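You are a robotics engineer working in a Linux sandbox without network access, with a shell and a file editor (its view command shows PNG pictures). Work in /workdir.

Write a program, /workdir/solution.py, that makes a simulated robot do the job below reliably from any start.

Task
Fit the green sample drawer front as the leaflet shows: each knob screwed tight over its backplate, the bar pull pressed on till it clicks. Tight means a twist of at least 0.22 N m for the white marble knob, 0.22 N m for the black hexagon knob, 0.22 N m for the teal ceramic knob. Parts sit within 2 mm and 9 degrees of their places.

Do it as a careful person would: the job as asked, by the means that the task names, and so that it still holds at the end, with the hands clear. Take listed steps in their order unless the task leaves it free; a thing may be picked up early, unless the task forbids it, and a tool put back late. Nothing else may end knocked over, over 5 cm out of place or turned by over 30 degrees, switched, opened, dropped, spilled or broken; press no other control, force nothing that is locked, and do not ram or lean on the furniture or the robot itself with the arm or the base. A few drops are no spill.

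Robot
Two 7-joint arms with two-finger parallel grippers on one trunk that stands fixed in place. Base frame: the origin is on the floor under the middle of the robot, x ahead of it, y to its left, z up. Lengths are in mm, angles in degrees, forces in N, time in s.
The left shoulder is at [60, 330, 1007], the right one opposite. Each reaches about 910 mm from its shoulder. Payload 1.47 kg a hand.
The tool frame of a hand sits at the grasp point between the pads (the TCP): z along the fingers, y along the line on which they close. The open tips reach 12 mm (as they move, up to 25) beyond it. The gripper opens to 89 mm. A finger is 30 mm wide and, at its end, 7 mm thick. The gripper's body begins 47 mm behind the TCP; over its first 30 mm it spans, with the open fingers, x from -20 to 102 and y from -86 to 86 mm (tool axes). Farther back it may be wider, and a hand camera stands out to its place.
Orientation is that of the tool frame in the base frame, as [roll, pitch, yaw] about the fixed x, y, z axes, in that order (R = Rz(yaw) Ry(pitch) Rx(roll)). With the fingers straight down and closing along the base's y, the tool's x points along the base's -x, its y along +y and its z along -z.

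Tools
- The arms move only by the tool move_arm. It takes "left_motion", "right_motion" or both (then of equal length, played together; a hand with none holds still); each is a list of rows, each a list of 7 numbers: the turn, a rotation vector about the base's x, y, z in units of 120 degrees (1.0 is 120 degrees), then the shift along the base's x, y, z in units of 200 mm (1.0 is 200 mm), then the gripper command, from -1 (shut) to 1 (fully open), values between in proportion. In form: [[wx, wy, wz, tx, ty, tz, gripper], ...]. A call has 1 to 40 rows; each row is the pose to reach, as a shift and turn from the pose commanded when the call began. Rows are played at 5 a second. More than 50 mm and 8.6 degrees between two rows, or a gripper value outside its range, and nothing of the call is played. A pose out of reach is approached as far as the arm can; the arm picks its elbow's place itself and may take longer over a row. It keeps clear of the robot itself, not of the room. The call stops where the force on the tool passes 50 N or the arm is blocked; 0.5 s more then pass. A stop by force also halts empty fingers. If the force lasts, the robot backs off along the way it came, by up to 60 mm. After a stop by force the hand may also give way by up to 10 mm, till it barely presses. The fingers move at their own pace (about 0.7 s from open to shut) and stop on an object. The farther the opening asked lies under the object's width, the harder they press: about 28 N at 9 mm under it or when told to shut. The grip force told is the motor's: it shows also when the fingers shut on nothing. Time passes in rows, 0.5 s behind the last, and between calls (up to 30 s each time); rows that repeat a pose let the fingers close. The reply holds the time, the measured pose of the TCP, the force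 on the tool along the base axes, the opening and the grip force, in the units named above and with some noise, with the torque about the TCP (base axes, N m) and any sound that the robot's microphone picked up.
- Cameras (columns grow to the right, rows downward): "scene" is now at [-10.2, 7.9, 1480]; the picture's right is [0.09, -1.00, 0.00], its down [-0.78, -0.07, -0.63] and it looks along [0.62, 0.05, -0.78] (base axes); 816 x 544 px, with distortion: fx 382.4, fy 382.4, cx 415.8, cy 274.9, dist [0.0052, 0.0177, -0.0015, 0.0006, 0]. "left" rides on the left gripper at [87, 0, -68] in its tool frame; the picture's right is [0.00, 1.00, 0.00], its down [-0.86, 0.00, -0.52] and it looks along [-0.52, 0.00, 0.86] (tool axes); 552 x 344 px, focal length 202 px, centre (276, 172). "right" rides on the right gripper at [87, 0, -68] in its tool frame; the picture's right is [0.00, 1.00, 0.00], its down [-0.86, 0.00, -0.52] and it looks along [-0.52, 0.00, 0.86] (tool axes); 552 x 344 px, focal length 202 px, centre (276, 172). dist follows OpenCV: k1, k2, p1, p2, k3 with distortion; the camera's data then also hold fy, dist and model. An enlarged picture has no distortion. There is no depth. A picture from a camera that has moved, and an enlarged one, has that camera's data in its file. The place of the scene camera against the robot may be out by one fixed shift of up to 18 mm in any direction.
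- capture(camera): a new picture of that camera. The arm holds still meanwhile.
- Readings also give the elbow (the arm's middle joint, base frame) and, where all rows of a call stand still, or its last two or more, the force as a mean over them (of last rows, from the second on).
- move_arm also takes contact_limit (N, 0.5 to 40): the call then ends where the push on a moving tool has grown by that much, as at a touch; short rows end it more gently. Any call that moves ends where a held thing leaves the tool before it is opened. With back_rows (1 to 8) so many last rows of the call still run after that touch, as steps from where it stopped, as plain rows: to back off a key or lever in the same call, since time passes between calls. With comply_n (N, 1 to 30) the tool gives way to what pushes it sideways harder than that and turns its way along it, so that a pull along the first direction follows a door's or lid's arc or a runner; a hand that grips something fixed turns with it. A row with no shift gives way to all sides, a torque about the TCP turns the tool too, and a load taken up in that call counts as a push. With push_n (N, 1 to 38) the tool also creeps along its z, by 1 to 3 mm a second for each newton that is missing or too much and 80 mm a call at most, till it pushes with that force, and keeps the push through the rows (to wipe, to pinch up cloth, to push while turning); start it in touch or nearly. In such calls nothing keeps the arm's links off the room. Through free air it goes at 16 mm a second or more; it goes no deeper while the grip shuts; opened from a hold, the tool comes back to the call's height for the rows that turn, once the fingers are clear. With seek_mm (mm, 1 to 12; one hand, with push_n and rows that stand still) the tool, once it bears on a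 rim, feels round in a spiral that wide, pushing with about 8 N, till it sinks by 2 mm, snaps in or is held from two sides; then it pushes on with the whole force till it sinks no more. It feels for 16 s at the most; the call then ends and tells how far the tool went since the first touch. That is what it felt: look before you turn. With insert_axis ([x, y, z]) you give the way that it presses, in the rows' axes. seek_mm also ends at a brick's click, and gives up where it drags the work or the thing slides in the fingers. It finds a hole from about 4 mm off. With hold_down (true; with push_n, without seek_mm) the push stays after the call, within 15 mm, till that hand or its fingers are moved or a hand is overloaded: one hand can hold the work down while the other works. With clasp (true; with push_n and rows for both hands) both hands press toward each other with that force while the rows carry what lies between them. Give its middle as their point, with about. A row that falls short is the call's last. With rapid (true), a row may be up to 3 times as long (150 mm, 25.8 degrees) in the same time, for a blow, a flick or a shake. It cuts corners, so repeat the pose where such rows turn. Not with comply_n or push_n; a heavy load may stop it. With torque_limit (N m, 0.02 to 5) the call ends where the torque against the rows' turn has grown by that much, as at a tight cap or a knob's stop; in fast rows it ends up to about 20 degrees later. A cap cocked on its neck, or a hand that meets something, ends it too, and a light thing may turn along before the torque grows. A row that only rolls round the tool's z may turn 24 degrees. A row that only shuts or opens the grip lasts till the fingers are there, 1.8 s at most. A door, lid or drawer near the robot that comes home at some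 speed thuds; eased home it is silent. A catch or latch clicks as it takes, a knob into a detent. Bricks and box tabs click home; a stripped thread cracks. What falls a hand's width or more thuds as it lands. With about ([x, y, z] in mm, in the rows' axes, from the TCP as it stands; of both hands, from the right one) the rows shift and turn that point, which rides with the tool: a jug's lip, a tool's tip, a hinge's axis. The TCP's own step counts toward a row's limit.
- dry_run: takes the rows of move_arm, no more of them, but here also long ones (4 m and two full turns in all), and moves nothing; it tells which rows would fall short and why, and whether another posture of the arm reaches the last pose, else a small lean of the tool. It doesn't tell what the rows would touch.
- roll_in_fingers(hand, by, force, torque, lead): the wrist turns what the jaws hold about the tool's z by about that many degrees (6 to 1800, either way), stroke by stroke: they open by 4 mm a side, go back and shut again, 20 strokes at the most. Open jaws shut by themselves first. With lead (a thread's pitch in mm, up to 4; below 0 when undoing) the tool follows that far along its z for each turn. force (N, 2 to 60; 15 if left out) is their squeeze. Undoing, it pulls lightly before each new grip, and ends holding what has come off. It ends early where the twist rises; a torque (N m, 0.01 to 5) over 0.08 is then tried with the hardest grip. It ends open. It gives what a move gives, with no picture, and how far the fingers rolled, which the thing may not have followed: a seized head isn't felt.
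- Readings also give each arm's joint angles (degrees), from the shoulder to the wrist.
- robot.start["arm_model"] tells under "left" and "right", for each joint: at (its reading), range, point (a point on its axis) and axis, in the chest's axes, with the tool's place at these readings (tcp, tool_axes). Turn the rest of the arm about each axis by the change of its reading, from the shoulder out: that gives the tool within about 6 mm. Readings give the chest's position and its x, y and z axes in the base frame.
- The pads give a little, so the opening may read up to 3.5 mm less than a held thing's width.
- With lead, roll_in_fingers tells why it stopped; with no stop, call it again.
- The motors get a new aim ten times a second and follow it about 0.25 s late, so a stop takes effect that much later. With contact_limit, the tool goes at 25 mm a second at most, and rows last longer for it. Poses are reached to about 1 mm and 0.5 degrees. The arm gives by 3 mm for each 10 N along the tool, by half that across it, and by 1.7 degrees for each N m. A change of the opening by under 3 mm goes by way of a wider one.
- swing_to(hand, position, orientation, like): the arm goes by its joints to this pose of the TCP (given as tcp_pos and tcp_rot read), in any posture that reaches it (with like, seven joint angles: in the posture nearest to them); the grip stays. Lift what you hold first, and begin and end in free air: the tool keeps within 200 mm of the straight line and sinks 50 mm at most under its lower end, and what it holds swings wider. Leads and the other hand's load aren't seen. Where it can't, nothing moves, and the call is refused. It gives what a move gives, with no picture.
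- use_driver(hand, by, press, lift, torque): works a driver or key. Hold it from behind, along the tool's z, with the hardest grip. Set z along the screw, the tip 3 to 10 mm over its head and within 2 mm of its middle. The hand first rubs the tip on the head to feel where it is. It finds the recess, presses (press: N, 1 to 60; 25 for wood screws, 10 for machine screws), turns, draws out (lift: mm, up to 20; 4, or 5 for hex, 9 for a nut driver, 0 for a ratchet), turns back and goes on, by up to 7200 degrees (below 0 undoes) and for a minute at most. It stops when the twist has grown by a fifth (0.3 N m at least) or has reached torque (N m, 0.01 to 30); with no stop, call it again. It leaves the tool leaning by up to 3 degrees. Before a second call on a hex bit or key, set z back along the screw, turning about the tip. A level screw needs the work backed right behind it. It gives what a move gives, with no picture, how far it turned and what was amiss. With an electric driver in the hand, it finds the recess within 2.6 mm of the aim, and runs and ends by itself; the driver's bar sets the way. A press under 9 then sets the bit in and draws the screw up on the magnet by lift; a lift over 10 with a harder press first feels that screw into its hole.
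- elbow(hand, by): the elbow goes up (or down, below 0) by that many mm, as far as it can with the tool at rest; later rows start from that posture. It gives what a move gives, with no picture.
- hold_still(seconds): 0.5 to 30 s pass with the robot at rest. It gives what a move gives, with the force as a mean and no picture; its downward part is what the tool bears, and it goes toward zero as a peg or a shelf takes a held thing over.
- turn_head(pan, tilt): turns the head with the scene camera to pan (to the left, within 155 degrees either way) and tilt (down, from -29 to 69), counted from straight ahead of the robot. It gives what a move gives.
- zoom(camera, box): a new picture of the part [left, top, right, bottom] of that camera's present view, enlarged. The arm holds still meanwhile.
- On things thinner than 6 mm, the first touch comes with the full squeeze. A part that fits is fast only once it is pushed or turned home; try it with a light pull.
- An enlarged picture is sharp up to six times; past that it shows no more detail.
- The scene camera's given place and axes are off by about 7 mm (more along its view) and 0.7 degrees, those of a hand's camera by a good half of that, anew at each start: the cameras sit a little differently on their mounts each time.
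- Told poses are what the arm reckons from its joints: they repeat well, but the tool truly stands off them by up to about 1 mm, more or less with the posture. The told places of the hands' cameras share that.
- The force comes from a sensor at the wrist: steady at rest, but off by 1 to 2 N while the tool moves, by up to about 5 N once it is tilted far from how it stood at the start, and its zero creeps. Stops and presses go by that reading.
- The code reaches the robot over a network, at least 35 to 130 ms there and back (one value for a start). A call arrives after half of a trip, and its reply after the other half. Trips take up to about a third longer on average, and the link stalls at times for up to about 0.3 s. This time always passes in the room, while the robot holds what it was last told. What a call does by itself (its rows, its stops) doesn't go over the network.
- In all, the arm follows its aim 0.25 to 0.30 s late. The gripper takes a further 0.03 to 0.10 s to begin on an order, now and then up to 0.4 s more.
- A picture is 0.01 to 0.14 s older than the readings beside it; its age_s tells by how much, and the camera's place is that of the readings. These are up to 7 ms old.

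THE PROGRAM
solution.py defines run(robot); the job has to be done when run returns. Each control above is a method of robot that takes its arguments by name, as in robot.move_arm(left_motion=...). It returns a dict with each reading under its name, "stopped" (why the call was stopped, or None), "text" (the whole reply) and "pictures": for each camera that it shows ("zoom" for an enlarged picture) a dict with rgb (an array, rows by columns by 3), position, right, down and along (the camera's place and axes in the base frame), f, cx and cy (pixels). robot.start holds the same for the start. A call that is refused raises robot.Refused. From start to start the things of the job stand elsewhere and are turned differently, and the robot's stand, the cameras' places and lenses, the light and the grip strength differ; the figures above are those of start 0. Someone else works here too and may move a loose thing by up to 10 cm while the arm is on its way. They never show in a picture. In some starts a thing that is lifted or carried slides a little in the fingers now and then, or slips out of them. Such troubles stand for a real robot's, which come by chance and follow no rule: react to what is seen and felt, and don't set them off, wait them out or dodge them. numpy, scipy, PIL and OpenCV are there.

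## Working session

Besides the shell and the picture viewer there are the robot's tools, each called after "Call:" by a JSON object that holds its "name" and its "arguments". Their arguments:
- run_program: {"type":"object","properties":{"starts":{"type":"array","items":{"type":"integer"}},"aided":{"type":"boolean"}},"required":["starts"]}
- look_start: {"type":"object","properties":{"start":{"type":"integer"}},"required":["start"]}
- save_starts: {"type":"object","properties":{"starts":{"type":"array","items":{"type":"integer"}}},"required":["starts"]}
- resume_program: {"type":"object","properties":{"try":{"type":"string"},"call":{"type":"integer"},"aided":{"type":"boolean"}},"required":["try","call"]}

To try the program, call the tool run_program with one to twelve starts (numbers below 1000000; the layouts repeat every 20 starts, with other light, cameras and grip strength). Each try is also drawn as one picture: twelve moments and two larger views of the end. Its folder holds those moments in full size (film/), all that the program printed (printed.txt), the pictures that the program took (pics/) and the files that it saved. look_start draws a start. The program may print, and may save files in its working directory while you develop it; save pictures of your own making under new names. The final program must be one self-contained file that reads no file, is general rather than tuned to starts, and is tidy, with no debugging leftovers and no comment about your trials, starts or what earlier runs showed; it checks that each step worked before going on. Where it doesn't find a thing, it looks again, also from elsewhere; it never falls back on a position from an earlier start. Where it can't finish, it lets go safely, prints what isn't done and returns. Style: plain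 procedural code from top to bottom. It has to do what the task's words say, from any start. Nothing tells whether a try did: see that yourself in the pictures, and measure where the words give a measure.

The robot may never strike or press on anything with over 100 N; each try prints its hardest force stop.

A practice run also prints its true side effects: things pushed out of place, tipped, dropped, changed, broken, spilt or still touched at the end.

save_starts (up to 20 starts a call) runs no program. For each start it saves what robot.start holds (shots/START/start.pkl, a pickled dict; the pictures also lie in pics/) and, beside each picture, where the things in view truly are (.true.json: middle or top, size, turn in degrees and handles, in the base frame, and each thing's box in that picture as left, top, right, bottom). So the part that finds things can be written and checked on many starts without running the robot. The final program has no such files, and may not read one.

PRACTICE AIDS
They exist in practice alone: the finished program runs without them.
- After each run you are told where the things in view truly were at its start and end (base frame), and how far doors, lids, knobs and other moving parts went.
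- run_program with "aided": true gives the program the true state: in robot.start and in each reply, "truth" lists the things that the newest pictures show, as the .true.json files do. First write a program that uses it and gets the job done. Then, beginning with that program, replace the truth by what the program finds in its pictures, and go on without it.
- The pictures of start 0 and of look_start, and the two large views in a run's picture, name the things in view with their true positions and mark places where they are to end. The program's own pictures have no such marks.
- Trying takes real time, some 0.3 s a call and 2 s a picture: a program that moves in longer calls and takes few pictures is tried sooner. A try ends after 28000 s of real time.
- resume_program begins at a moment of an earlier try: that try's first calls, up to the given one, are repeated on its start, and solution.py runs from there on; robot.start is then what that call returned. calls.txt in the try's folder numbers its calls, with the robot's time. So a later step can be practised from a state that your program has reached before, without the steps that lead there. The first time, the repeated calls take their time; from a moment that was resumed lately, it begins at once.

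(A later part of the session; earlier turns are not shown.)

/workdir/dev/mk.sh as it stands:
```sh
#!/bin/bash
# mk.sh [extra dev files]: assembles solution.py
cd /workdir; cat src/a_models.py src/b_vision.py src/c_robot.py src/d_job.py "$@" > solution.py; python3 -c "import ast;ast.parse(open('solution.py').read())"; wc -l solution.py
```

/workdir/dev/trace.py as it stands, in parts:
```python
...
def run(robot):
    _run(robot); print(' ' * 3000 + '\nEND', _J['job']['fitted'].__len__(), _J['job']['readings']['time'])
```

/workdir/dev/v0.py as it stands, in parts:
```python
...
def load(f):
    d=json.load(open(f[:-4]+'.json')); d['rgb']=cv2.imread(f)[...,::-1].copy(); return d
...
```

View /workdir/start0/pics/000_scene.png

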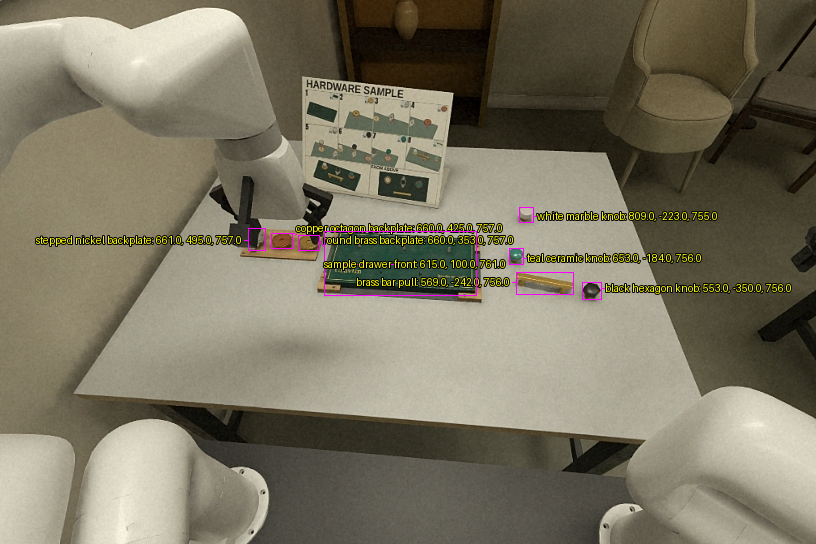

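```bash
cd /workdir && ls runs | tail -20; ls runs/010_start1; cat dev/common.py dev/v0.py dev/mont.py; cat dev/t8.py; ls *.png dev/*.png 2>/dev/null | head -30
```

```text
002_start1
003_start1
004_start1
005_start1
006_start1
007_start11
007_start13
007_start16
007_start17
007_start19
007_start3
007_start6
007_start8
008_start1
009_start1
010_start1
calls.txt
film
film.png
pics
printed.txt
solution.py
import pickle,sys,time,glob,json
def build(*names):
    g={}
    for n in names: exec(compile(open('/workdir/src/'+n+'.py').read(),n,'exec'),g)
    return g
def logs(starts=(3,6,8,11,13,16,17,19)):
    for s in starts: yield s,pickle.load(open(f'/workdir/runs/007_start{s}/log.pkl','rb'))
def true_pose(g,name,t):
    """upright parts only"""
    off={'round brass backplate':90,'stepped nickel backplate':90,'copper octagon backplate':90,'black hexagon knob':30,'bar pull':90}.get(name,0)
    return g['shift'](t['centre'][0],t['centre'][1],t['foot_top_z'][0])@g['turn'](z=t['yaw']+off)
def tname(n): return 'brass bar pull' if n=='bar pull' else n
import numpy as np, json, cv2, glob
from scipy.spatial.transform import Rotation as Rot
from scipy.optimize import least_squares
from scipy import ndimage as ndi
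np.set_printoptions(precision=2,suppress=True,linewidth=160)
def load(f):
    d=json.load(open(f[:-4]+'.json')); d['rgb']=cv2.imread(f)[...,::-1].copy(); return d
def cam(p,fix=np.zeros(6)):
    R=np.array([p['right'],p['down'],p['along']],float).T
    R=Rot.from_matrix(R).as_matrix()
    return dict(c=np.array(p['position'])+R@fix[:3],R=R@Rot.from_rotvec(np.radians(fix[3:])).as_matrix(),f=p['f'],pp=np.array([p['cx'],p['cy']])-0.5,rgb=p['rgb'])
def proj(C,P):
    v=(np.asarray(P,float)-C['c'])@C['R']; return C['f']*v[...,:2]/v[...,2:]+C['pp']
def ray(C,uv):
    uv=np.asarray(uv,float); return np.concatenate([(uv-C['pp'])/C['f'],np.ones(uv.shape[:-1]+(1,))],-1)@C['R'].T
def onplane(C,uv,z):
    d=ray(C,uv); return C['c']+d*((z-C['c'][2])/d[...,2:])
def samp(img,uv):
    return ndi.map_coordinates(img,[uv[...,1],uv[...,0]],order=1,mode='nearest')
def rect(C,cx,cy,z,half,s):
    g=np.arange(-half,half+1e-6,1/s); X,Y=np.meshgrid(cx-g,cy-g,indexing='ij')
    uv=proj(C,np.stack([X,Y,X*0+z],-1)).astype(np.float32)
    return cv2.remap(C['rgb'],uv[...,0],uv[...,1],cv2.INTER_CUBIC)
import sys
from PIL import Image, ImageDraw
def mont(files,out,cols=3,w=552):
    ims=[Image.open(f).convert('RGB') for f in files]
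    ims=[i.resize((w,int(i.height*w/i.width))) for i in ims]
    h=max(i.height for i in ims)
    W=Image.new('RGB',(cols*w,h*((len(ims)+cols-1)//cols)))
    for j,i in enumerate(ims):
        ImageDraw.Draw(i).text((3,3),'/'.join(files[j].split('/')[-3:]),fill=(255,0,255))
        W.paste(i,((j%cols)*w,(j//cols)*h))
    W.save(out)
if __name__=='__main__':
    mont(sys.argv[4:],sys.argv[1],int(sys.argv[2]),int(sys.argv[3]))
from common import *
import v0
G=build('a_models','b_vision'); globals().update(G)
np.set_printoptions(precision=1,suppress=True,linewidth=160)
R='/workdir/runs/010_start1/pics/'
pics=[v0.load(R+'%03d_left.png'%k) for k in (12,16,19,23,26,30)]
w=table_colour(pics[0]); f,m=fit_border([make_view(p,w) for p in pics],shift(615,-1,763.5),(20,20,1e-3,3),(5,5,5,.7,.7,.7))
V={k:make_view(v0.load(R+'%03d_zoom.png'%k),w,m) for k in (86,110,133,156)}
V.update({k:make_view(p,w,m) for k,p in zip((12,16,19,23,26,30),pics)})
pickle.dump((f,V),open('/tmp/V.pkl','wb'))
def rect(v,z,s=3):
    X,Y=np.meshgrid(np.arange(115,-115,-1/s),np.arange(450,110,-1/s),indexing='ij')
    px=project(v,apply(f,np.dstack([X,Y,X*0+z]))); return sample(v['image'],px)*in_picture(v,px)[...,None]
def tri(obs):
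    A=[];b=[]
    for k,uv in obs:
        e=V[k]['pose'][:3,3]; d=on_level(V[k],uv,700)-e; d/=np.linalg.norm(d); M=np.eye(3)-np.outer(d,d); A.append(M); b.append(M@e)
    return apply(inverse(f),np.linalg.lstsq(np.vstack(A),np.hstack(b),rcond=None)[0])
s=552/700
print('rack near-right',tri([(156,np.array([296,708-464])*s),(133,np.array([1334-700,306])*s)]))
print('rack near-left',tri([(110,np.array([300,302])*s),(133,np.array([805-700,313])*s)]))
print('rack far-left',tri([(110,np.array([278,22])*s),(133,np.array([714-700,39])*s)]))
print('post near-left',tri([(156,np.array([163,646-464])*s),(133,np.array([1258-700,260])*s)]))
print('post near-right',tri([(156,np.array([228,646-464])*s),(133,np.array([1317-700,260])*s)]))
print('post far-right',tri([(156,np.array([215,497-464])*s),(133,np.array([1343-700,136])*s)]))
ims=[]
for z in (-12,-10,-8,-6):
    a=rect(V[19],z).mean(2); b=rect(V[26],z).mean(2); ims.append(np.dstack([a,b,b])[:,700:])
I=(np.hstack(ims)*220).clip(0,255).astype(np.uint8); cv2.imwrite('/tmp/a.png',I[...,::-1])
```

```bash
cd /workdir && sed -i "s/' ' \* 3000/' ' * 1500/" dev/trace.py && dev/mk.sh dev/trace.py
```

```text
1316 solution.py
```

Call:
{"name": "run_program", "arguments": {"starts": [0,3], "aided": true}}

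```text
start 0: the program ran to its end; ended at 1003 s after 363 calls; force stops 0; side effects: none; picture: runs/011_start0/film.png
truly, at the start (base frame, mm): round brass backplate middle [660.0, 353.0, 757.0], turned -90.0 degrees; stepped nickel backplate middle [661.0, 495.0, 757.0], turned -87.0 degrees; copper octagon backplate middle [660.0, 425.0, 757.0], turned -90.0 degrees; white marble knob middle [809.0, -223.0, 755.0], turned -97.0 degrees; black hexagon knob middle [553.0, -350.0, 756.0], turned 46.0 degrees; teal ceramic knob middle [653.0, -184.0, 756.0], turned -51.0 degrees; brass bar pull middle [569.0, -242.0, 756.0], turned -100.0 degrees; sample drawer front middle [615.0, 100.0, 761.0], turned -90.0 degrees
truly, at the end (base frame, mm): round brass backplate middle [649.0, 214.0, 766.0], turned -180.0 degrees; stepped nickel backplate middle [648.0, 99.0, 766.0], turned -91.0 degrees; copper octagon backplate middle [648.0, -16.0, 766.0], turned -90.0 degrees; white marble knob middle [649.0, 215.0, 784.0], turned -110.0 degrees; black hexagon knob middle [649.0, 100.0, 785.0], turned 23.0 degrees; teal ceramic knob middle [648.0, -15.0, 785.0], turned -53.0 degrees; brass bar pull middle [568.0, 100.0, 781.0], turned -90.0 degrees
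nob
[ 932  1.0] look_at bar pu right 0.92 [ 567.5 -241.9  738.7] err [-1.3  0.1 -1.3] tilt 0.5/0 yaw 0.2
[ 932  1.1] approach right seats=True lean 0 w 14 cost 1.5 place [566.9  99.9 808.9] yaw 90 tilt 0
[ 941  0.0] take True open 14.0
[ 948  0.1] look_in_hand True 0.75 [  1.1   0.6 -45.8] err [-0.9 -0.3 -0.9] tilt 1.2/1 yaw -0.1
[ 952  0.2] look_in_hand True 0.74 [  1.4   0.7 -45.7] err [-1.1 -0.5 -1.3] tilt 0.7/1 yaw -0.1
   ! move_arm stopped in row 12 (right hand): the force on the tool changed by as much as was asked; the commanded pose now lies on the row's line, as far along as the tool got snap {'contact_limit': 6}
[ 956  0.3] insert True foot 0.4 open 14.0
   ! move_arm None None {'push_n': 15}
   ! move_arm None None {'push_n': 25}
   ! move_arm None None {'push_n': 25}
   ! move_arm None None {'push_n': 25}
[ 995  0.1] press_home True
[ 997  0.1] in_seat True 0.94 off [-0.3 -0.1  0.3] tilt 0.6 yaw -0.2; err [-1.3 -0.3 -1. ] tilt 0.6/0 yaw -0.2
Fitted: bar pull
                                                                                                                                                                                                                                                                                                                                                                                                                                                                                                                                                                                                                                                                                                                                                                                                                                                                                                                                                                                                                                                                                                                                                                                                                                                                                                                                                                                                                                                                      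                                                                                      
END 7 1002.8

start 3: the program ran to its end; ended at 1045 s after 375 calls; force stops 0; side effects: none; picture: runs/011_start3/film.png
truly, at the start (base frame, mm): round brass backplate middle [660.0, 403.0, 757.0], turned -90.0 degrees; stepped nickel backplate middle [659.0, 543.0, 757.0], turned -85.0 degrees; copper octagon backplate middle [660.0, 475.0, 757.0], turned -90.0 degrees; white marble knob middle [648.0, -190.0, 755.0], turned -118.0 degrees; black hexagon knob middle [550.0, -232.0, 756.0], turned -50.0 degrees; teal ceramic knob middle [653.0, -108.0, 756.0], turned -93.0 degrees; brass bar pull middle [467.0, -137.0, 756.0], turned -58.0 degrees
truly, at the end (base frame, mm): round brass backplate middle [649.0, 265.0, 766.0], turned -179.0 degrees; stepped nickel backplate middle [648.0, 150.0, 766.0], turned -90.0 degrees; copper octagon backplate middle [648.0, 35.0, 766.0], turned -90.0 degrees; white marble knob middle [648.0, 265.0, 784.0], turned -91.0 degrees; black hexagon knob middle [648.0, 150.0, 785.0], turned -37.0 degrees; teal ceramic knob middle [648.0, 35.0, 785.0], turned -92.0 degrees; brass bar pull middle [567.0, 150.0, 781.0], turned 90.0 degrees
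6 809.9] yaw -90 tilt 0
[ 971  0.0] can_follow refused left [ 465.5 -137.5  785.1] yaw -58 tilt 1 -> [567.5 149.6 809.9] yaw 90 tilt 0
[ 971  0.0] can_follow refused left [ 468.7 -142.6  785.1] yaw -58 tilt 1 -> [567.5 143.6 809.9] yaw -90 tilt 0
[ 971  0.0] can_follow refused left [ 462.4 -132.4  785.1] yaw -58 tilt 1 -> [567.5 155.6 809.9] yaw -90 tilt 0
[ 971  1.2] approach right seats=True lean 0 w 14 cost 3.3 place [566.1 149.8 809.5] yaw 90 tilt 0
[ 982  0.0] take True open 14.0
[ 989  0.1] look_in_hand True 0.79 [ -1.2   0.  -48.7] err [-1.5 -0.  -0.3] tilt 0.6/1 yaw -0.2
   ! move_arm None snap {'contact_limit': 6}
[ 994  0.1] insert True foot 0.2 open 14.0
   ! move_arm None None {'push_n': 15}
   ! move_arm None None {'push_n': 25}
   ! move_arm None None {'push_n': 25}
   ! move_arm None None {'push_n': 25}
[1036  0.1] press_home True
[1037  0.1] in_seat True 0.96 off [-0.2 -0.3  1.8] tilt 1.9 yaw -0.1; err [-1.3 -1.   1.1] tilt 1.9/0 yaw -0.2
Fitted: bar pull
                                                                                                                                                                                                                                                                                                                                                                                                                                                                                                                                                                                                                                                                                                                                                                                                                                                                                                                                                                                                                                                                                                                                                                                                                                                                                                                                                                                                                                                                      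                                                                                      
END 7 1044.9
```

```bash
cd /workdir; cut -c1-230 runs/011_start0/printed.txt | grep -v '^ *$' | grep -v can_follow; echo; grep -c can_follow runs/011_start0/printed.txt
```

```text
[  44  0.7] calibrate_hand left [614.7  99.8 763.7] yaw 0.04 mount [-2.7 -3.8  4.8]
[ 104  1.3] calibrate_hand right [614.5  99.8 762.7] yaw -0.07 mount [4.2 4.7 1.8]
[ 109 12.8] survey 0.87 leaflet [862.8 227.5] -9 round [651. 349. 763.] t3 | stepp [660. 496. 754.] t2 | coppe [659. 425. 753.] t2 | white [ 808. -224.  739.] t0 | black [ 552. -350.  739.] t1 | teal  [ 652. -184.  739.] t1 | bar 
[ 128  0.2] look_at round  left 0.96 [659.2 352.9 753.9] err [-0.8 -0.1 -1.1] tilt 0.1/0 yaw -0.4
[ 128  0.4] approach left seats=True lean 0 w 52 cost 0.6 place [648.  214.8 786.9] yaw -45 tilt 0
[ 136  0.0] take True open 51.9
[ 141  0.0] look_in_hand True 0.97 [  0.8  -0.7 -21.5] err [-0.3 -0.  -0.3] tilt 0.8/1 yaw -0.8
[ 147  0.0] look_in_hand True 0.97 [  1.   -0.6 -21.4] err [-0.9  0.3 -0.1] tilt 0.2/0 yaw 0.1
[ 152  0.1] insert True foot 1.7 open 51.9
[ 156  0.1] in_seat True 0.96 off [-0.7 -0.2 -0.3] tilt 0.1 yaw 0.6; err [-0.6 -0.4 -0.6] tilt 0.1/0 yaw 0.7
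Fitted: round brass backplate
[ 160  0.5] look_at steppe left 0.90 [659.2 495.  753.7] err [-1.8  0.  -1.3] tilt 0.3/0 yaw 0.1
[ 160  0.6] approach left seats=True lean 0 w 40 cost 0.1 place [648.1  99.8 788.3] yaw 0 tilt 0
[ 167  0.0] take True open 40.2
[ 174  0.0] look_in_hand True 0.95 [  1.5  -0.3 -25.7] err [-1.1  0.4 -0.3] tilt 0.4/1 yaw 0.1
[ 180  0.0] look_in_hand True 0.96 [  1.5  -0.5 -25.7] err [-1.1  0.1 -0.4] tilt 0.4/0 yaw 0.2
   ! move_arm stopped in row 5 (left hand): it sank and bears again, or is held from two sides; the commanded pose is now the measured one None {'push_n': 8, 'seek_mm': 4}
[ 194  0.1] insert True foot -1.0 open 40.2
[ 198  0.1] in_seat False 0.93 off [-2.2  0.8 -0.4] tilt 0.5 yaw 0.1; err [-1.1 -0.4 -0.7] tilt 0.5/0 yaw 0.1
[ 200  0.4] look_at steppe left 0.84 [645.4 100.9 762.9] err [-1.5 -0.1 -1.1] tilt 1.1/0 yaw 0.3
[ 200  0.5] approach left seats=True lean 0 w 40 cost 0.2 place [648.1  99.8 788.3] yaw 0 tilt 0
[ 208  0.0] take True open 40.2
[ 210  0.0] look_in_hand True 0.96 [ -0.3  -0.4 -24.9] err [-0.4 -0.2 -0.3] tilt 0.9/1 yaw 0.2
[ 216  0.0] look_in_hand True 0.96 [  0.   -0.5 -25.1] err [-1.   0.3 -0.6] tilt 0.1/0 yaw -0.3
   ! move_arm stopped in row 5 (left hand): it sank and bears again, or is held from two sides; the commanded pose is now the measured one None {'push_n': 8, 'seek_mm': 4}
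[ 228  0.1] insert True foot -0.4 open 40.2
[ 233  0.1] in_seat True 0.93 off [-0.6  0.1 -0.4] tilt 0.4 yaw -0.6; err [-1.4 -0.1 -0.7] tilt 0.4/0 yaw 0.5
Fitted: stepped nickel backplate
[ 238  0.2] look_at copper left 0.97 [659.  424.7 754. ] err [-1.  -0.3 -1.1] tilt 0.1/0 yaw 0.1
[ 238  0.3] approach left seats=True lean 0 w 50 cost 0.5 place [648.2 -15.2 787.2] yaw 0 tilt 0
[ 246  0.0] take True open 49.9
[ 254  0.0] look_in_hand True 0.98 [  0.5  -0.4 -23. ] err [-0.9 -0.3 -0.3] tilt 0.5/1 yaw 0.1
[ 259  0.1] insert True foot 0.4 open 49.9
[ 264  0.1] in_seat True 0.86 off [ 0.2 -0.1 -0.4] tilt 0.2 yaw 0.1; err [-0.6 -0.3 -0.8] tilt 0.2/0 yaw 0.1
Fitted: copper octagon backplate
[ 278  0.4] look_at white  right 0.99 [ 808.6 -223.9  738.3] err [-0.5 -0.5 -1.7] tilt 1.3/0 yaw 0.0
[ 278  1.6] approach right seats=False lean -15 w 34 cost 3.4 place [566.6 197.3 799.6] yaw 40 tilt 15
[ 287  0.0] take True open 33.5
[ 296  0.0] look_in_hand True 0.87 [ -5.6   0.3 -36.3] err [-0.8 -0.5 -1. ] tilt 0.6/1 yaw 0.0
[ 302  0.1] put_down True [569.5 200.2 762.8]
[ 313  0.6] look_at white  left 0.88 [567.7 200.9 763.2] err [-1.1 -0.2 -0.8] tilt 4.2/0 yaw 0.0
[ 313  0.9] approach left seats=True lean 0 w 34 cost 0.1 place [648.  214.8 806.2] yaw -25 tilt 0
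[ 321  0.0] take True open 33.5
[ 324  0.1] look_in_hand True 0.95 [  1.1  -0.4 -36.8] err [-0.1 -0.1 -0.2] tilt 3.1/4 yaw 0.0
[ 328  0.1] insert True foot 11.4 open 33.5
   roll 840.0 None [648.1, 214.2, 811.0] [179.2, 0.2, -144.9] [0.01, 0.03, 0.01] None
   roll 840.0 None [648.5, 214.8, 807.7] [-180.0, -0.1, -85.0] [0.01, 0.01, 0.01] None
   roll 496.0 the twist at the wrist rose to the torque asked for [648.0, 214.5, 805.4] [179.6, 0.5, 9.6] [-0.02, 0.01, 0.01] None
[ 498  0.1] in_seat True 0.75 off [-0.2 -0.5  0.3] tilt 0.3 yaw 0.0; err [-0.   0.3  0. ] tilt 0.3/0 yaw 0.0
Fitted: white marble knob
[ 510  0.4] look_at black  right 0.87 [ 552.5 -349.7  738.7] err [-0.7 -0.1 -1.3] tilt 1.6/0 yaw -0.8
[ 510  1.9] approach right seats=False lean 0 w 32 cost 1.0 place [569.5  99.9 800.3] yaw 40 tilt 0
[ 519  0.0] take True open 32.0
[ 528  0.1] look_in_hand True 0.74 [ -0.6   0.3 -37.6] err [-0.4 -0.6 -1.4] tilt 2.1/2 yaw -0.2
[ 534  0.1] put_down True [569.6 100.2 762.9]
[ 545  0.5] look_at black  left 0.78 [569.8 100.7 763.2] err [-0.4 -0.4 -0.8] tilt 0.6/0 yaw 0.4
[ 545  0.7] approach left seats=True lean 0 w 32 cost 0.0 place [648.1  99.8 806.3] yaw -10 tilt 0
[ 553  0.0] take True open 32.0
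[ 556  0.0] look_in_hand True 0.91 [  0.7  -0.5 -36.8] err [-0.8 -0.3  0.1] tilt 1.0/1 yaw 0.4
[ 560  0.1] insert True foot 11.1 open 32.0
   roll 840.0 None [649.1, 100.3, 809.2] [179.6, 0.6, -130.7] [-0.06, 0.07, 0.02] None
   roll 840.0 None [648.8, 100.3, 808.4] [179.6, -0.2, -71.0] [-0.05, 0.04, 0.02] None
   roll 492.0 the twist at the wrist rose to the torque asked for [648.5, 99.7, 806.2] [-179.9, 0.1, -35.6] [0.01, 0.04, 0.02] None
[ 729  0.1] in_seat True 0.97 off [-0.5 -0.4  0.2] tilt 0.1 yaw -6.5; err [-0.4 -0.6 -0.1] tilt 0.1/0 yaw 0.5
Fitted: black hexagon knob
[ 740  0.3] look_at teal c right 0.95 [ 651.1 -184.   737.7] err [-1.4 -0.2 -2.3] tilt 1.8/0 yaw 0.0
[ 740  0.6] approach right seats=True lean 0 w 34.5 cost 0.0 place [647.8 -15.2 805.1] yaw 35 tilt 0
[ 748  0.0] take True open 34.3
[ 753  0.0] look_in_hand True 0.87 [  1.8   0.2 -35.3] err [-0.9 -0.5 -0.9] tilt 1.8/2 yaw 0.0
[ 757  0.1] insert True foot 11.6 open 34.3
   roll 840.0 None [648.4, -16.6, 810.9] [-179.6, -0.3, -85.5] [0.08, 0.05, 0.01] None
   roll 840.0 None [648.0, -16.3, 808.2] [-179.7, 0.3, -25.8] [0.09, 0.04, 0.02] None
   roll 482.0 the twist at the wrist rose to the torque asked for [647.7, -16.4, 806.6] [179.9, 0.6, 9.6] [0.08, 0.03, 0.02] None
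[ 927  0.1] in_seat True 0.78 off [-0.2 -1.   1.1] tilt 0.7 yaw 0.0; err [-0.2 -0.2 -0.2] tilt 0.7/0 yaw 0.0
Fitted: teal ceramic knob
[ 932  1.0] look_at bar pu right 0.92 [ 567.5 -241.9  738.7] err [-1.3  0.1 -1.3] tilt 0.5/0 yaw 0.2
[ 932  1.1] approach right seats=True lean 0 w 14 cost 1.5 place [566.9  99.9 808.9] yaw 90 tilt 0
[ 941  0.0] take True open 14.0
[ 948  0.1] look_in_hand True 0.75 [  1.1   0.6 -45.8] err [-0.9 -0.3 -0.9] tilt 1.2/1 yaw -0.1
[ 952  0.2] look_in_hand True 0.74 [  1.4   0.7 -45.7] err [-1.1 -0.5 -1.3] tilt 0.7/1 yaw -0.1
   ! move_arm stopped in row 12 (right hand): the force on the tool changed by as much as was asked; the commanded pose now lies on the row's line, as far along as the tool got snap {'contact_limit': 6}
[ 956  0.3] insert True foot 0.4 open 14.0
   ! move_arm None None {'push_n': 15}
   ! move_arm None None {'push_n': 25}
   ! move_arm None None {'push_n': 25}
   ! move_arm None None {'push_n': 25}
[ 995  0.1] press_home True
[ 997  0.1] in_seat True 0.94 off [-0.3 -0.1  0.3] tilt 0.6 yaw -0.2; err [-1.3 -0.3 -1. ] tilt 0.6/0 yaw -0.2
Fitted: bar pull
END 7 1002.8

0
```

View /workdir/runs/011_start0/film.png

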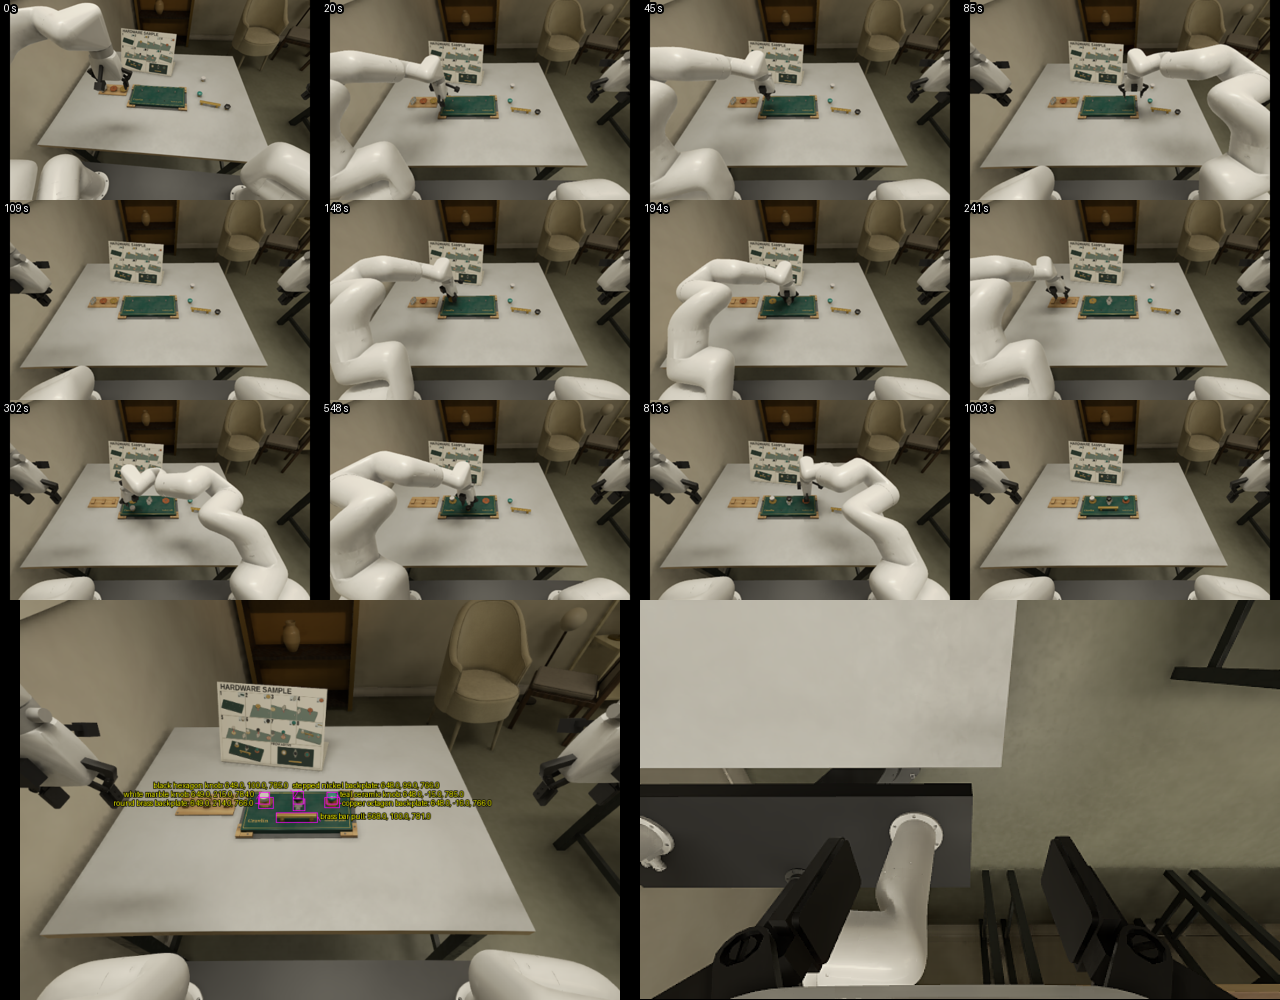

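```bash
cd /workdir && cut -c1-200 runs/011_start3/printed.txt | grep -v '^ *$' | grep -v can_follow; echo; grep -c can_follow runs/011_start3/printed.txt; stat -c '%y %n' runs/011_start*/solution.py runs/011_start*/printed.txt runs/011_start*/film.png; ls runs/011_start0/pics | wc -l; ls -l --time-style=full-iso runs/011_start0/pics | sed -n '2p;$p'; ls -l --time-style=full-iso runs/011_start3/pics | sed -n '2p;$p'
```

```text
[  45  0.7] calibrate_hand left [615.1 149.7 763.7] yaw 0.16 mount [ 0.5 -0.1  4. ]
[  86  0.8] calibrate_hand right [613.7 149.7 763.3] yaw -0.12 mount [-0.2 -0.9 -2.4]
[  92 12.5] survey 0.91 leaflet [850.4  34. ] -6 round [658. 403. 754.] t1 | stepp [658. 542. 754.] t2 | coppe [659. 475. 754.] t2 | white [ 646. -191.  739.] t0 | black [ 547. -233.  739.] t0 | teal 
[ 112  0.2] look_at round  left 0.97 [659.3 402.9 754.2] err [-0.7 -0.1 -0.8] tilt 0.2/0 yaw 0.0
[ 112  0.4] approach left seats=True lean 0 w 52 cost 0.0 place [648.2 264.8 786.9] yaw 0 tilt 0
[ 119  0.0] take True open 51.9
   ! move_arm stopped in row 3 (left hand): the held thing left the tool; the commanded pose is now the measured one None {}
[ 122  0.0] travel FAILED left at [657.9 385.8 809. ] for [648.7 264.7 809.9] open 0.0
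[ 122  0.0] insert False foot 22.1 open 0.0
[ 129  3.6] survey 0.93 leaflet [850.5  34. ] -6 round [658. 408. 754.] t2 | stepp [658. 544. 754.] t2 | coppe [659. 475. 754.] t2 | white [ 646. -191.  739.] t0 | black [ 547. -233.  739.] t0 | teal 
[ 140  0.2] look_at round  left 0.97 [658.6 408.9 754.1] err [-0.4 -0.1 -0.9] tilt 0.3/0 yaw 0.8
[ 140  0.4] approach left seats=True lean 0 w 52 cost 0.7 place [648.2 264.8 786.9] yaw -30 tilt 0
[ 149  0.0] take True open 51.5
   ! move_arm stopped in row 7 (left hand): the held thing left the tool; the commanded pose is now the measured one None {}
[ 152  0.0] travel FAILED left at [655.6 356.4 810.4] for [648.1 265.  810.5] open 0.0
[ 152  0.0] insert False foot 22.9 open 0.0
[ 160  4.1] survey 0.91 leaflet [850.5  34. ] -6 round [658. 357. 754.] t4 | stepp [658. 543. 754.] t2 | coppe [659. 475. 754.] t2 | white [ 646. -191.  739.] t0 | black [ 547. -233.  739.] t0 | teal 
[ 169  0.2] look_at round  left 0.88 [662.6 358.9 750.5] err [-0.5  0.4 -1.1] tilt 11.6/12 yaw -0.3
[ 169  2.9] approach left seats=False lean -10 w 52 cost 5.5 place [597.2 269.7 788.6] yaw -0 tilt 10
[ 182  0.0] take True open 51.5
[ 187  0.0] look_in_hand True 0.94 [-12.7  -0.9 -26.7] err [-1.   0.1 -0.5] tilt 0.5/0 yaw -1.2
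[ 193  0.1] put_down True [589.  269.6 763.5]
[ 196  0.2] look_at round  left 0.95 [588.8 269.7 763.2] err [-0.2 -0.3 -0.8] tilt 0.1/0 yaw -0.5
[ 196  0.4] approach left seats=True lean 0 w 52 cost 0.1 place [648.2 264.8 786.9] yaw 15 tilt 0
[ 203  0.0] take True open 51.9
[ 206  0.0] look_in_hand True 0.95 [ -0.7  -0.8 -23.5] err [-0.9  0.4 -0.5] tilt 0.4/0 yaw -0.8
[ 211  0.1] insert True foot -0.2 open 51.9
[ 216  0.1] in_seat True 0.97 off [-0.2  0.1 -0.2] tilt 0.0 yaw 0.6; err [-0.  -0.  -0.5] tilt 0.0/0 yaw -0.3
Fitted: round brass backplate
[ 220  0.6] look_at steppe left 0.92 [658.3 543.1 754.1] err [-0.7  0.1 -0.9] tilt 0.2/0 yaw 0.3
[ 220  0.6] approach left seats=True lean 0 w 40 cost 0.1 place [648.5 149.8 788.4] yaw 0 tilt 0
[ 229  0.0] take True open 40.2
[ 236  0.0] look_in_hand True 0.96 [  0.3  -0.9 -23.6] err [-0.6  0.2 -0.7] tilt 0.4/1 yaw 0.3
[ 241  0.1] insert True foot 1.3 open 40.2
[ 245  0.1] in_seat True 0.94 off [-0.8  0.1 -0.6] tilt 0.3 yaw 0.3; err [-0.2 -0.1 -0.9] tilt 0.3/0 yaw 0.5
Fitted: stepped nickel backplate
[ 250  0.2] look_at copper left 0.96 [659.2 475.  754.3] err [-0.8  0.  -0.8] tilt 0.1/0 yaw 0.2
[ 250  0.3] approach left seats=True lean 0 w 50 cost 0.2 place [648.8  34.8 787.2] yaw 0 tilt 0
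[ 259  0.0] take True open 49.9
[ 267  0.0] look_in_hand True 0.97 [  0.5  -0.9 -24.1] err [-0.6 -0.4 -0.6] tilt 2.6/3 yaw 0.2
[ 272  0.1] insert True foot 0.1 open 49.9
[ 277  0.1] in_seat True 0.87 off [-0.4 -0.4 -0.4] tilt 0.1 yaw -0.4; err [ 0.5 -0.6 -0.8] tilt 0.1/0 yaw -0.2
Fitted: copper octagon backplate
[ 292  0.4] look_at white  right 0.83 [ 646.6 -189.7  739.5] err [-1.4  0.2 -0.5] tilt 0.2/0 yaw 0.0
[ 292  5.6] approach right seats=False lean -5 w 34 cost 1.0 place [567.7 148.9 800.7] yaw 40 tilt 5
[ 305  0.0] take True open 33.5
[ 312  0.0] look_in_hand True 0.91 [ -1.9  -0.3 -37.2] err [-1.3 -0.7 -0.2] tilt 0.6/0 yaw 0.0
[ 318  0.1] put_down True [569.  150.2 763.7]
[ 329  0.7] look_at white  left 0.93 [569.7 151.2 763.6] err [ 0.2 -0.1 -0.4] tilt 2.2/0 yaw 0.0
[ 329  1.0] approach left seats=True lean 0 w 34 cost 0.1 place [648.2 264.8 806.2] yaw 5 tilt 0
[ 338  0.0] take True open 33.5
[ 343  0.1] look_in_hand True 0.75 [  0.1  -0.5 -38.5] err [-0.5 -0.1 -0.6] tilt 1.5/2 yaw 0.0
[ 346  0.2] insert True foot 10.6 open 33.5
   roll 840.0 None [648.5, 265.9, 809.7] [-179.9, -0.2, -114.7] [0.05, -0.04, 0.01] None
   roll 840.0 None [648.1, 266.1, 806.9] [-179.9, -0.2, -55.2] [0.08, 0.01, 0.0] None
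   roll 450.0 the twist at the wrist rose to the torque asked for [647.0, 265.3, 805.7] [-179.7, -0.1, -136.2] [0.02, -0.03, 0.01] None
[ 506  0.1] in_seat True 0.80 off [-1.1 -0.2 -0. ] tilt 0.1 yaw 0.0; err [ 0.1 -0.4 -0.3] tilt 0.1/0 yaw 0.0
Fitted: white marble knob
[ 519  0.4] look_at black  right 0.83 [ 548.3 -232.4  739. ] err [-1.8 -0.5 -1. ] tilt 0.2/0 yaw -0.1
[ 519  2.4] approach right seats=False lean -5 w 32 cost 0.7 place [567.7 148.9 800.8] yaw 40 tilt 5
[ 529  0.0] take True open 32.0
[ 536  0.1] look_in_hand True 0.71 [ -2.4  -0.1 -37.1] err [-1.7 -0.5 -0.7] tilt 0.7/1 yaw -0.7
[ 542  0.1] put_down True [569.1 149.8 763.5]
[ 554  0.5] look_at black  left 0.85 [571.1 150.  763.6] err [ 0.1 -0.  -0.4] tilt 0.3/0 yaw 0.5
[ 554  0.7] approach left seats=True lean 0 w 32 cost 0.0 place [648.5 149.8 806.3] yaw -10 tilt 0
[ 563  0.0] take True open 32.0
[ 567  0.0] look_in_hand True 0.87 [ -1.1  -1.  -37.2] err [-0.1  0.3 -0.2] tilt 0.6/0 yaw 0.2
[ 571  0.0] look_in_hand True 0.84 [ -1.4  -1.1 -37.2] err [ 0.1 -0.3 -0.6] tilt 0.2/0 yaw 0.3
   ! move_arm None None {'push_n': 8, 'seek_mm': 4}
[ 592  0.1] insert True foot 9.7 open 32.0
   roll 840.0 None [647.9, 151.2, 806.9] [179.1, 0.2, -129.9] [0.04, 0.0, 0.0] None
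   roll 840.0 None [648.4, 151.0, 806.6] [179.2, 0.7, -70.1] [0.01, -0.03, 0.0] None
   roll 493.0 the twist at the wrist rose to the torque asked for [648.2, 149.9, 805.4] [179.9, -0.3, -35.9] [0.04, -0.04, -0.01] None
[ 761  0.1] in_seat True 0.98 off [-0.8 -0.8  0.5] tilt 0.2 yaw -6.9; err [-0.2  0.   0.2] tilt 0.2/0 yaw 0.2
Fitted: black hexagon knob
[ 772  0.3] look_at teal c right 0.89 [ 652.  -108.9  738.9] err [-1.2 -0.8 -1.1] tilt 0.6/0 yaw 0.0
[ 772  0.5] approach right seats=True lean 0 w 34.5 cost 1.0 place [646.9  34.6 805.7] yaw 35 tilt 0
[ 780  0.0] take True open 34.7
[ 784  0.0] look_in_hand True 0.78 [ -0.4  -0.1 -36.4] err [-0.6 -0.4  0. ] tilt 1.1/1 yaw 0.0
[ 788  0.1] look_in_hand True 0.70 [ -0.6  -0.1 -36.2] err [-1.5  0.2 -0.1] tilt 1.2/1 yaw 0.0
   ! move_arm stopped in row 5 (right hand): it sank and bears again, or is held from two sides; the commanded pose is now the measured one None {'push_n': 8, 'seek_mm': 4}
[ 800  0.2] insert True foot 11.4 open 34.7
   roll 840.0 None [648.3, 35.3, 809.4] [179.4, 0.1, -84.4] [0.0, 0.08, 0.01] None
   roll 840.0 None [648.0, 34.9, 808.6] [179.7, -0.2, -25.5] [-0.04, 0.11, 0.01] None
   roll 497.0 the twist at the wrist rose to the torque asked for [647.7, 34.4, 805.9] [-179.7, -0.3, 66.2] [-0.06, 0.09, 0.01] None
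[ 968  0.1] in_seat True 0.73 off [ 0.2 -0.2  0.9] tilt 0.2 yaw 0.0; err [-0.9  0.5  0.2] tilt 0.2/0 yaw 0.0
Fitted: teal ceramic knob
[ 971  1.1] look_at bar pu right 0.86 [ 464.9 -137.7  738.9] err [-1.9 -0.6 -1.1] tilt 0.8/0 yaw -0.4
[ 971  1.2] approach right seats=True lean 0 w 14 cost 3.3 place [566.1 149.8 809.5] yaw 90 tilt 0
[ 982  0.0] take True open 14.0
[ 989  0.1] look_in_hand True 0.79 [ -1.2   0.  -48.7] err [-1.5 -0.  -0.3] tilt 0.6/1 yaw -0.2
   ! move_arm None snap {'contact_limit': 6}
[ 994  0.1] insert True foot 0.2 open 14.0
   ! move_arm None None {'push_n': 15}
   ! move_arm None None {'push_n': 25}
   ! move_arm None None {'push_n': 25}
   ! move_arm None None {'push_n': 25}
[1036  0.1] press_home True
[1037  0.1] in_seat True 0.96 off [-0.2 -0.3  1.8] tilt 1.9 yaw -0.1; err [-1.3 -1.   1.1] tilt 1.9/0 yaw -0.2
Fitted: bar pull
END 7 1044.9

4
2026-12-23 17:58:59.848526281 +0000 runs/011_start0/solution.py
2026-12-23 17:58:59.144609792 +0000 runs/011_start3/solution.py
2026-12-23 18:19:16.638494518 +0000 runs/011_start0/printed.txt
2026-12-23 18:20:37.206498369 +0000 runs/011_start3/printed.txt
1970-01-01 00:00:00.000000000 +0000 runs/011_start0/film.png
1970-01-01 00:00:00.000000000 +0000 runs/011_start3/film.png
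122
-rw-r--r-- 1 agent agent    192 1970-01-01 00:00:00.000000000 +0000 000_left.json
-rw-r--r-- 1 agent agent 216200 1970-01-01 00:00:00.000000000 +0000 406_zoom.png
-rw-r--r-- 1 agent agent    191 1970-01-01 00:00:00.000000000 +0000 000_left.json
-rw-r--r-- 1 agent agent 288220 1970-01-01 00:00:00.000000000 +0000 423_zoom.png
```

```bash
cd /workdir && cut -c1-170 runs/011_start0/calls.txt | tail -62
```

```text
302 756.9 s move_arm
303 758.3 s move_arm
304 759.1 s move_arm
305 813.0 s roll_in_fingers
306 814.3 s move_arm
307 876.2 s roll_in_fingers
308 877.5 s move_arm
309 924.5 s roll_in_fingers
310 925.9 s move_arm
311 927.2 s move_arm
312 927.3 s zoom
313 930.0 s move_arm
314 931.5 s move_arm
315 931.6 s zoom
316 932.7 s dry_run
317 934.3 s move_arm
318 937.3 s move_arm
319 938.1 s move_arm
320 939.7 s move_arm
321 941.1 s move_arm
322 942.3 s move_arm
323 946.9 s move_arm
324 947.7 s move_arm
325 947.7 s zoom
326 948.8 s move_arm
327 949.6 s move_arm
328 951.5 s move_arm
329 952.3 s move_arm
330 952.4 s zoom
331 953.3 s move_arm
332 956.5 s move_arm
333 958.7 s move_arm
334 961.1 s move_arm
335 961.9 s move_arm
336 963.7 s move_arm
337 964.7 s move_arm
338 966.2 s move_arm
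339 967.0 s move_arm
340 969.0 s move_arm
341 971.2 s move_arm
342 972.0 s move_arm
343 973.4 s move_arm
344 974.4 s move_arm
345 976.6 s move_arm
346 977.4 s move_arm
347 979.5 s move_arm
348 980.7 s move_arm
349 982.9 s move_arm
350 983.7 s move_arm
351 985.7 s move_arm
352 987.1 s move_arm
353 988.3 s move_arm
354 989.9 s move_arm
355 991.8 s move_arm
356 992.6 s move_arm
357 994.0 s move_arm
358 995.4 s move_arm
359 997.0 s move_arm
360 997.0 s zoom
361 998.1 s move_arm
362 1002.0 s move_arm
363 1002.8 s move_arm
```

```bash
cd /workdir && stat -c '%y %n' runs/007_start*/solution.py runs/007_start*/printed.txt | sort; tail -n1 runs/007_start*/calls.txt | grep -v '^$' | paste - -; ls shots/0; python3 -c "
import json,glob
for s in range(20):
    t=json.load(open(glob.glob(f'shots/{s}/pics/*scene.true.json')[0]))
    t=t if isinstance(t,list) else t.get('things',t)
    print(s,' | '.join('%s %d %d %d'%(x['name'].split()[0][:5],x['centre'][0],x['centre'][1],x['yaw']) for x in t))
"
```

```text
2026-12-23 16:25:20.058998155 +0000 runs/007_start17/solution.py
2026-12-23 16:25:22.559614631 +0000 runs/007_start8/solution.py
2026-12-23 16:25:22.577040717 +0000 runs/007_start13/solution.py
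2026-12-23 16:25:22.675919594 +0000 runs/007_start11/solution.py
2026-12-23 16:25:48.086880059 +0000 runs/007_start6/solution.py
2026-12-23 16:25:49.841782404 +0000 runs/007_start16/solution.py
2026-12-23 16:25:50.958404918 +0000 runs/007_start3/solution.py
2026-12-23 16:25:51.865487370 +0000 runs/007_start19/solution.py
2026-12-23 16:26:20.869804200 +0000 runs/007_start13/printed.txt
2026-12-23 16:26:21.138335140 +0000 runs/007_start17/printed.txt
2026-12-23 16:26:25.302522645 +0000 runs/007_start11/printed.txt
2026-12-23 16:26:27.088951407 +0000 runs/007_start8/printed.txt
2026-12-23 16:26:47.945693486 +0000 runs/007_start6/printed.txt
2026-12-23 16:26:51.501933555 +0000 runs/007_start16/printed.txt
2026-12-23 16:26:51.541247764 +0000 runs/007_start3/printed.txt
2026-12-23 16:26:55.258172237 +0000 runs/007_start19/printed.txt
==> runs/007_start11/calls.txt <==	73 97.4 s zoom
==> runs/007_start13/calls.txt <==	91 121.4 s zoom
==> runs/007_start16/calls.txt <==	91 122.4 s zoom
==> runs/007_start17/calls.txt <==	91 127.2 s zoom
==> runs/007_start19/calls.txt <==	91 127.7 s zoom
==> runs/007_start3/calls.txt <==	91 129.8 s zoom
==> runs/007_start6/calls.txt <==	91 114.7 s zoom
==> runs/007_start8/calls.txt <==	82 116.6 s zoom
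pics
start.pkl
0 round 660 353 -90 | stepp 661 495 -87 | coppe 660 425 -90 | white 809 -223 -97 | black 553 -350 46 | teal 653 -184 -51 | brass 569 -242 -100 | sampl 615 100 -90
1 round 660 253 -90 | stepp 654 403 -93 | coppe 661 324 -95 | white 632 -368 -128 | black 569 -461 12 | teal 662 -297 -61 | brass 496 -272 131
2 round 710 303 -90 | stepp 710 447 -90 | coppe 710 375 -90 | white 835 -291 -128 | black 656 -348 71 | teal 817 -168 -103 | brass 579 -288 -75 | sampl 665 50 -90
3 round 660 403 -90 | stepp 659 543 -85 | coppe 660 475 -90 | white 648 -190 -118 | black 550 -232 -50 | teal 653 -108 -93 | brass 467 -137 -58
4 round 660 353 -90 | stepp 664 495 -91 | coppe 661 430 -91 | white 718 -241 -156 | black 588 -397 -62 | teal 574 -192 -123 | brass 483 -101 -77 | sampl 615 100 -90
5 round 610 303 -90 | stepp 611 444 -94 | coppe 610 375 -90 | white 528 -338 -79 | black 749 -349 -3 | teal 617 -252 -112 | brass 406 -200 -79 | sampl 565 50 -90
6 round 660 253 -90 | stepp 664 391 -92 | coppe 660 325 -90 | white 656 -322 -117 | black 584 -390 -123 | teal 694 -235 116 | brass 444 -233 -129 | sampl 615 0 -90
7 round 660 303 -90 | stepp 660 443 -89 | coppe 660 375 -90 | white 755 -171 -79 | black 566 -270 82 | teal 774 -105 -96 | brass 519 -207 173 | sampl 615 50 -90
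8 round 660 353 -90 | stepp 659 502 -91 | coppe 660 425 -90 | white 773 -198 -69 | black 577 -394 145 | teal 647 -191 -80 | brass 494 -148 -46 | sampl 615 100 -90
9 round 660 353 -90 | stepp 655 495 -77 | coppe 660 425 -90 | white 753 -238 -61 | black 750 -331 -118 | teal 769 -52 49 | brass 567 -214 -56 | sampl 615 100 -90
10 round 660 353 -90 | stepp 652 504 -92 | coppe 660 425 -90 | white 781 -185 -117 | black 579 -255 52 | teal 652 -205 37 | brass 467 -236 54
11 round 710 253 -90 | stepp 712 401 -87 | coppe 710 325 -90 | white 808 -352 -107 | black 628 -294 -121 | teal 775 -245 -128 | brass 508 -278 -25 | sampl 665 0 -90
12 round 612 404 -92 | stepp 613 552 -90 | coppe 610 475 -90 | white 765 -62 -128 | black 582 -329 129 | teal 654 -134 -79 | brass 467 -178 -58 | sampl 565 150 -90
13 round 610 303 -90 | stepp 610 447 -90 | coppe 610 375 -90 | white 695 -178 9 | black 564 -382 -76 | teal 517 -227 -98 | brass 440 -250 -106 | sampl 565 50 -90
14 round 660 303 -90 | stepp 660 448 -89 | coppe 660 375 -90 | white 593 -207 -113 | black 752 -274 -163 | teal 665 -253 -177 | brass 499 -230 -113
15 round 610 303 -90 | stepp 599 445 -84 | coppe 610 375 -90 | white 632 -289 -86 | black 535 -346 -64 | teal 753 -152 -148 | brass 450 -234 -92 | sampl 565 50 -90
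16 round 610 203 -90 | stepp 610 347 -90 | coppe 610 275 -90 | white 560 -331 103 | black 732 -389 -159 | teal 683 -314 25 | brass 477 -339 -56 | sampl 565 -50 -90
17 round 712 355 -91 | stepp 710 498 -89 | coppe 710 425 -90 | white 692 -268 -90 | black 747 -293 101 | teal 678 -189 -105 | brass 621 -209 -85 | sampl 665 100 -90
18 round 660 303 -90 | stepp 664 447 -89 | coppe 660 375 -90 | white 650 -285 -104 | black 765 -332 109 | teal 716 -247 -23 | brass 485 -255 -76 | sampl 615 50 -90
19 round 660 353 -90 | stepp 660 497 -88 | coppe 660 425 -90 | white 660 -235 118 | black 551 -364 -63 | teal 664 -142 -84 | brass 515 -226 -106
```

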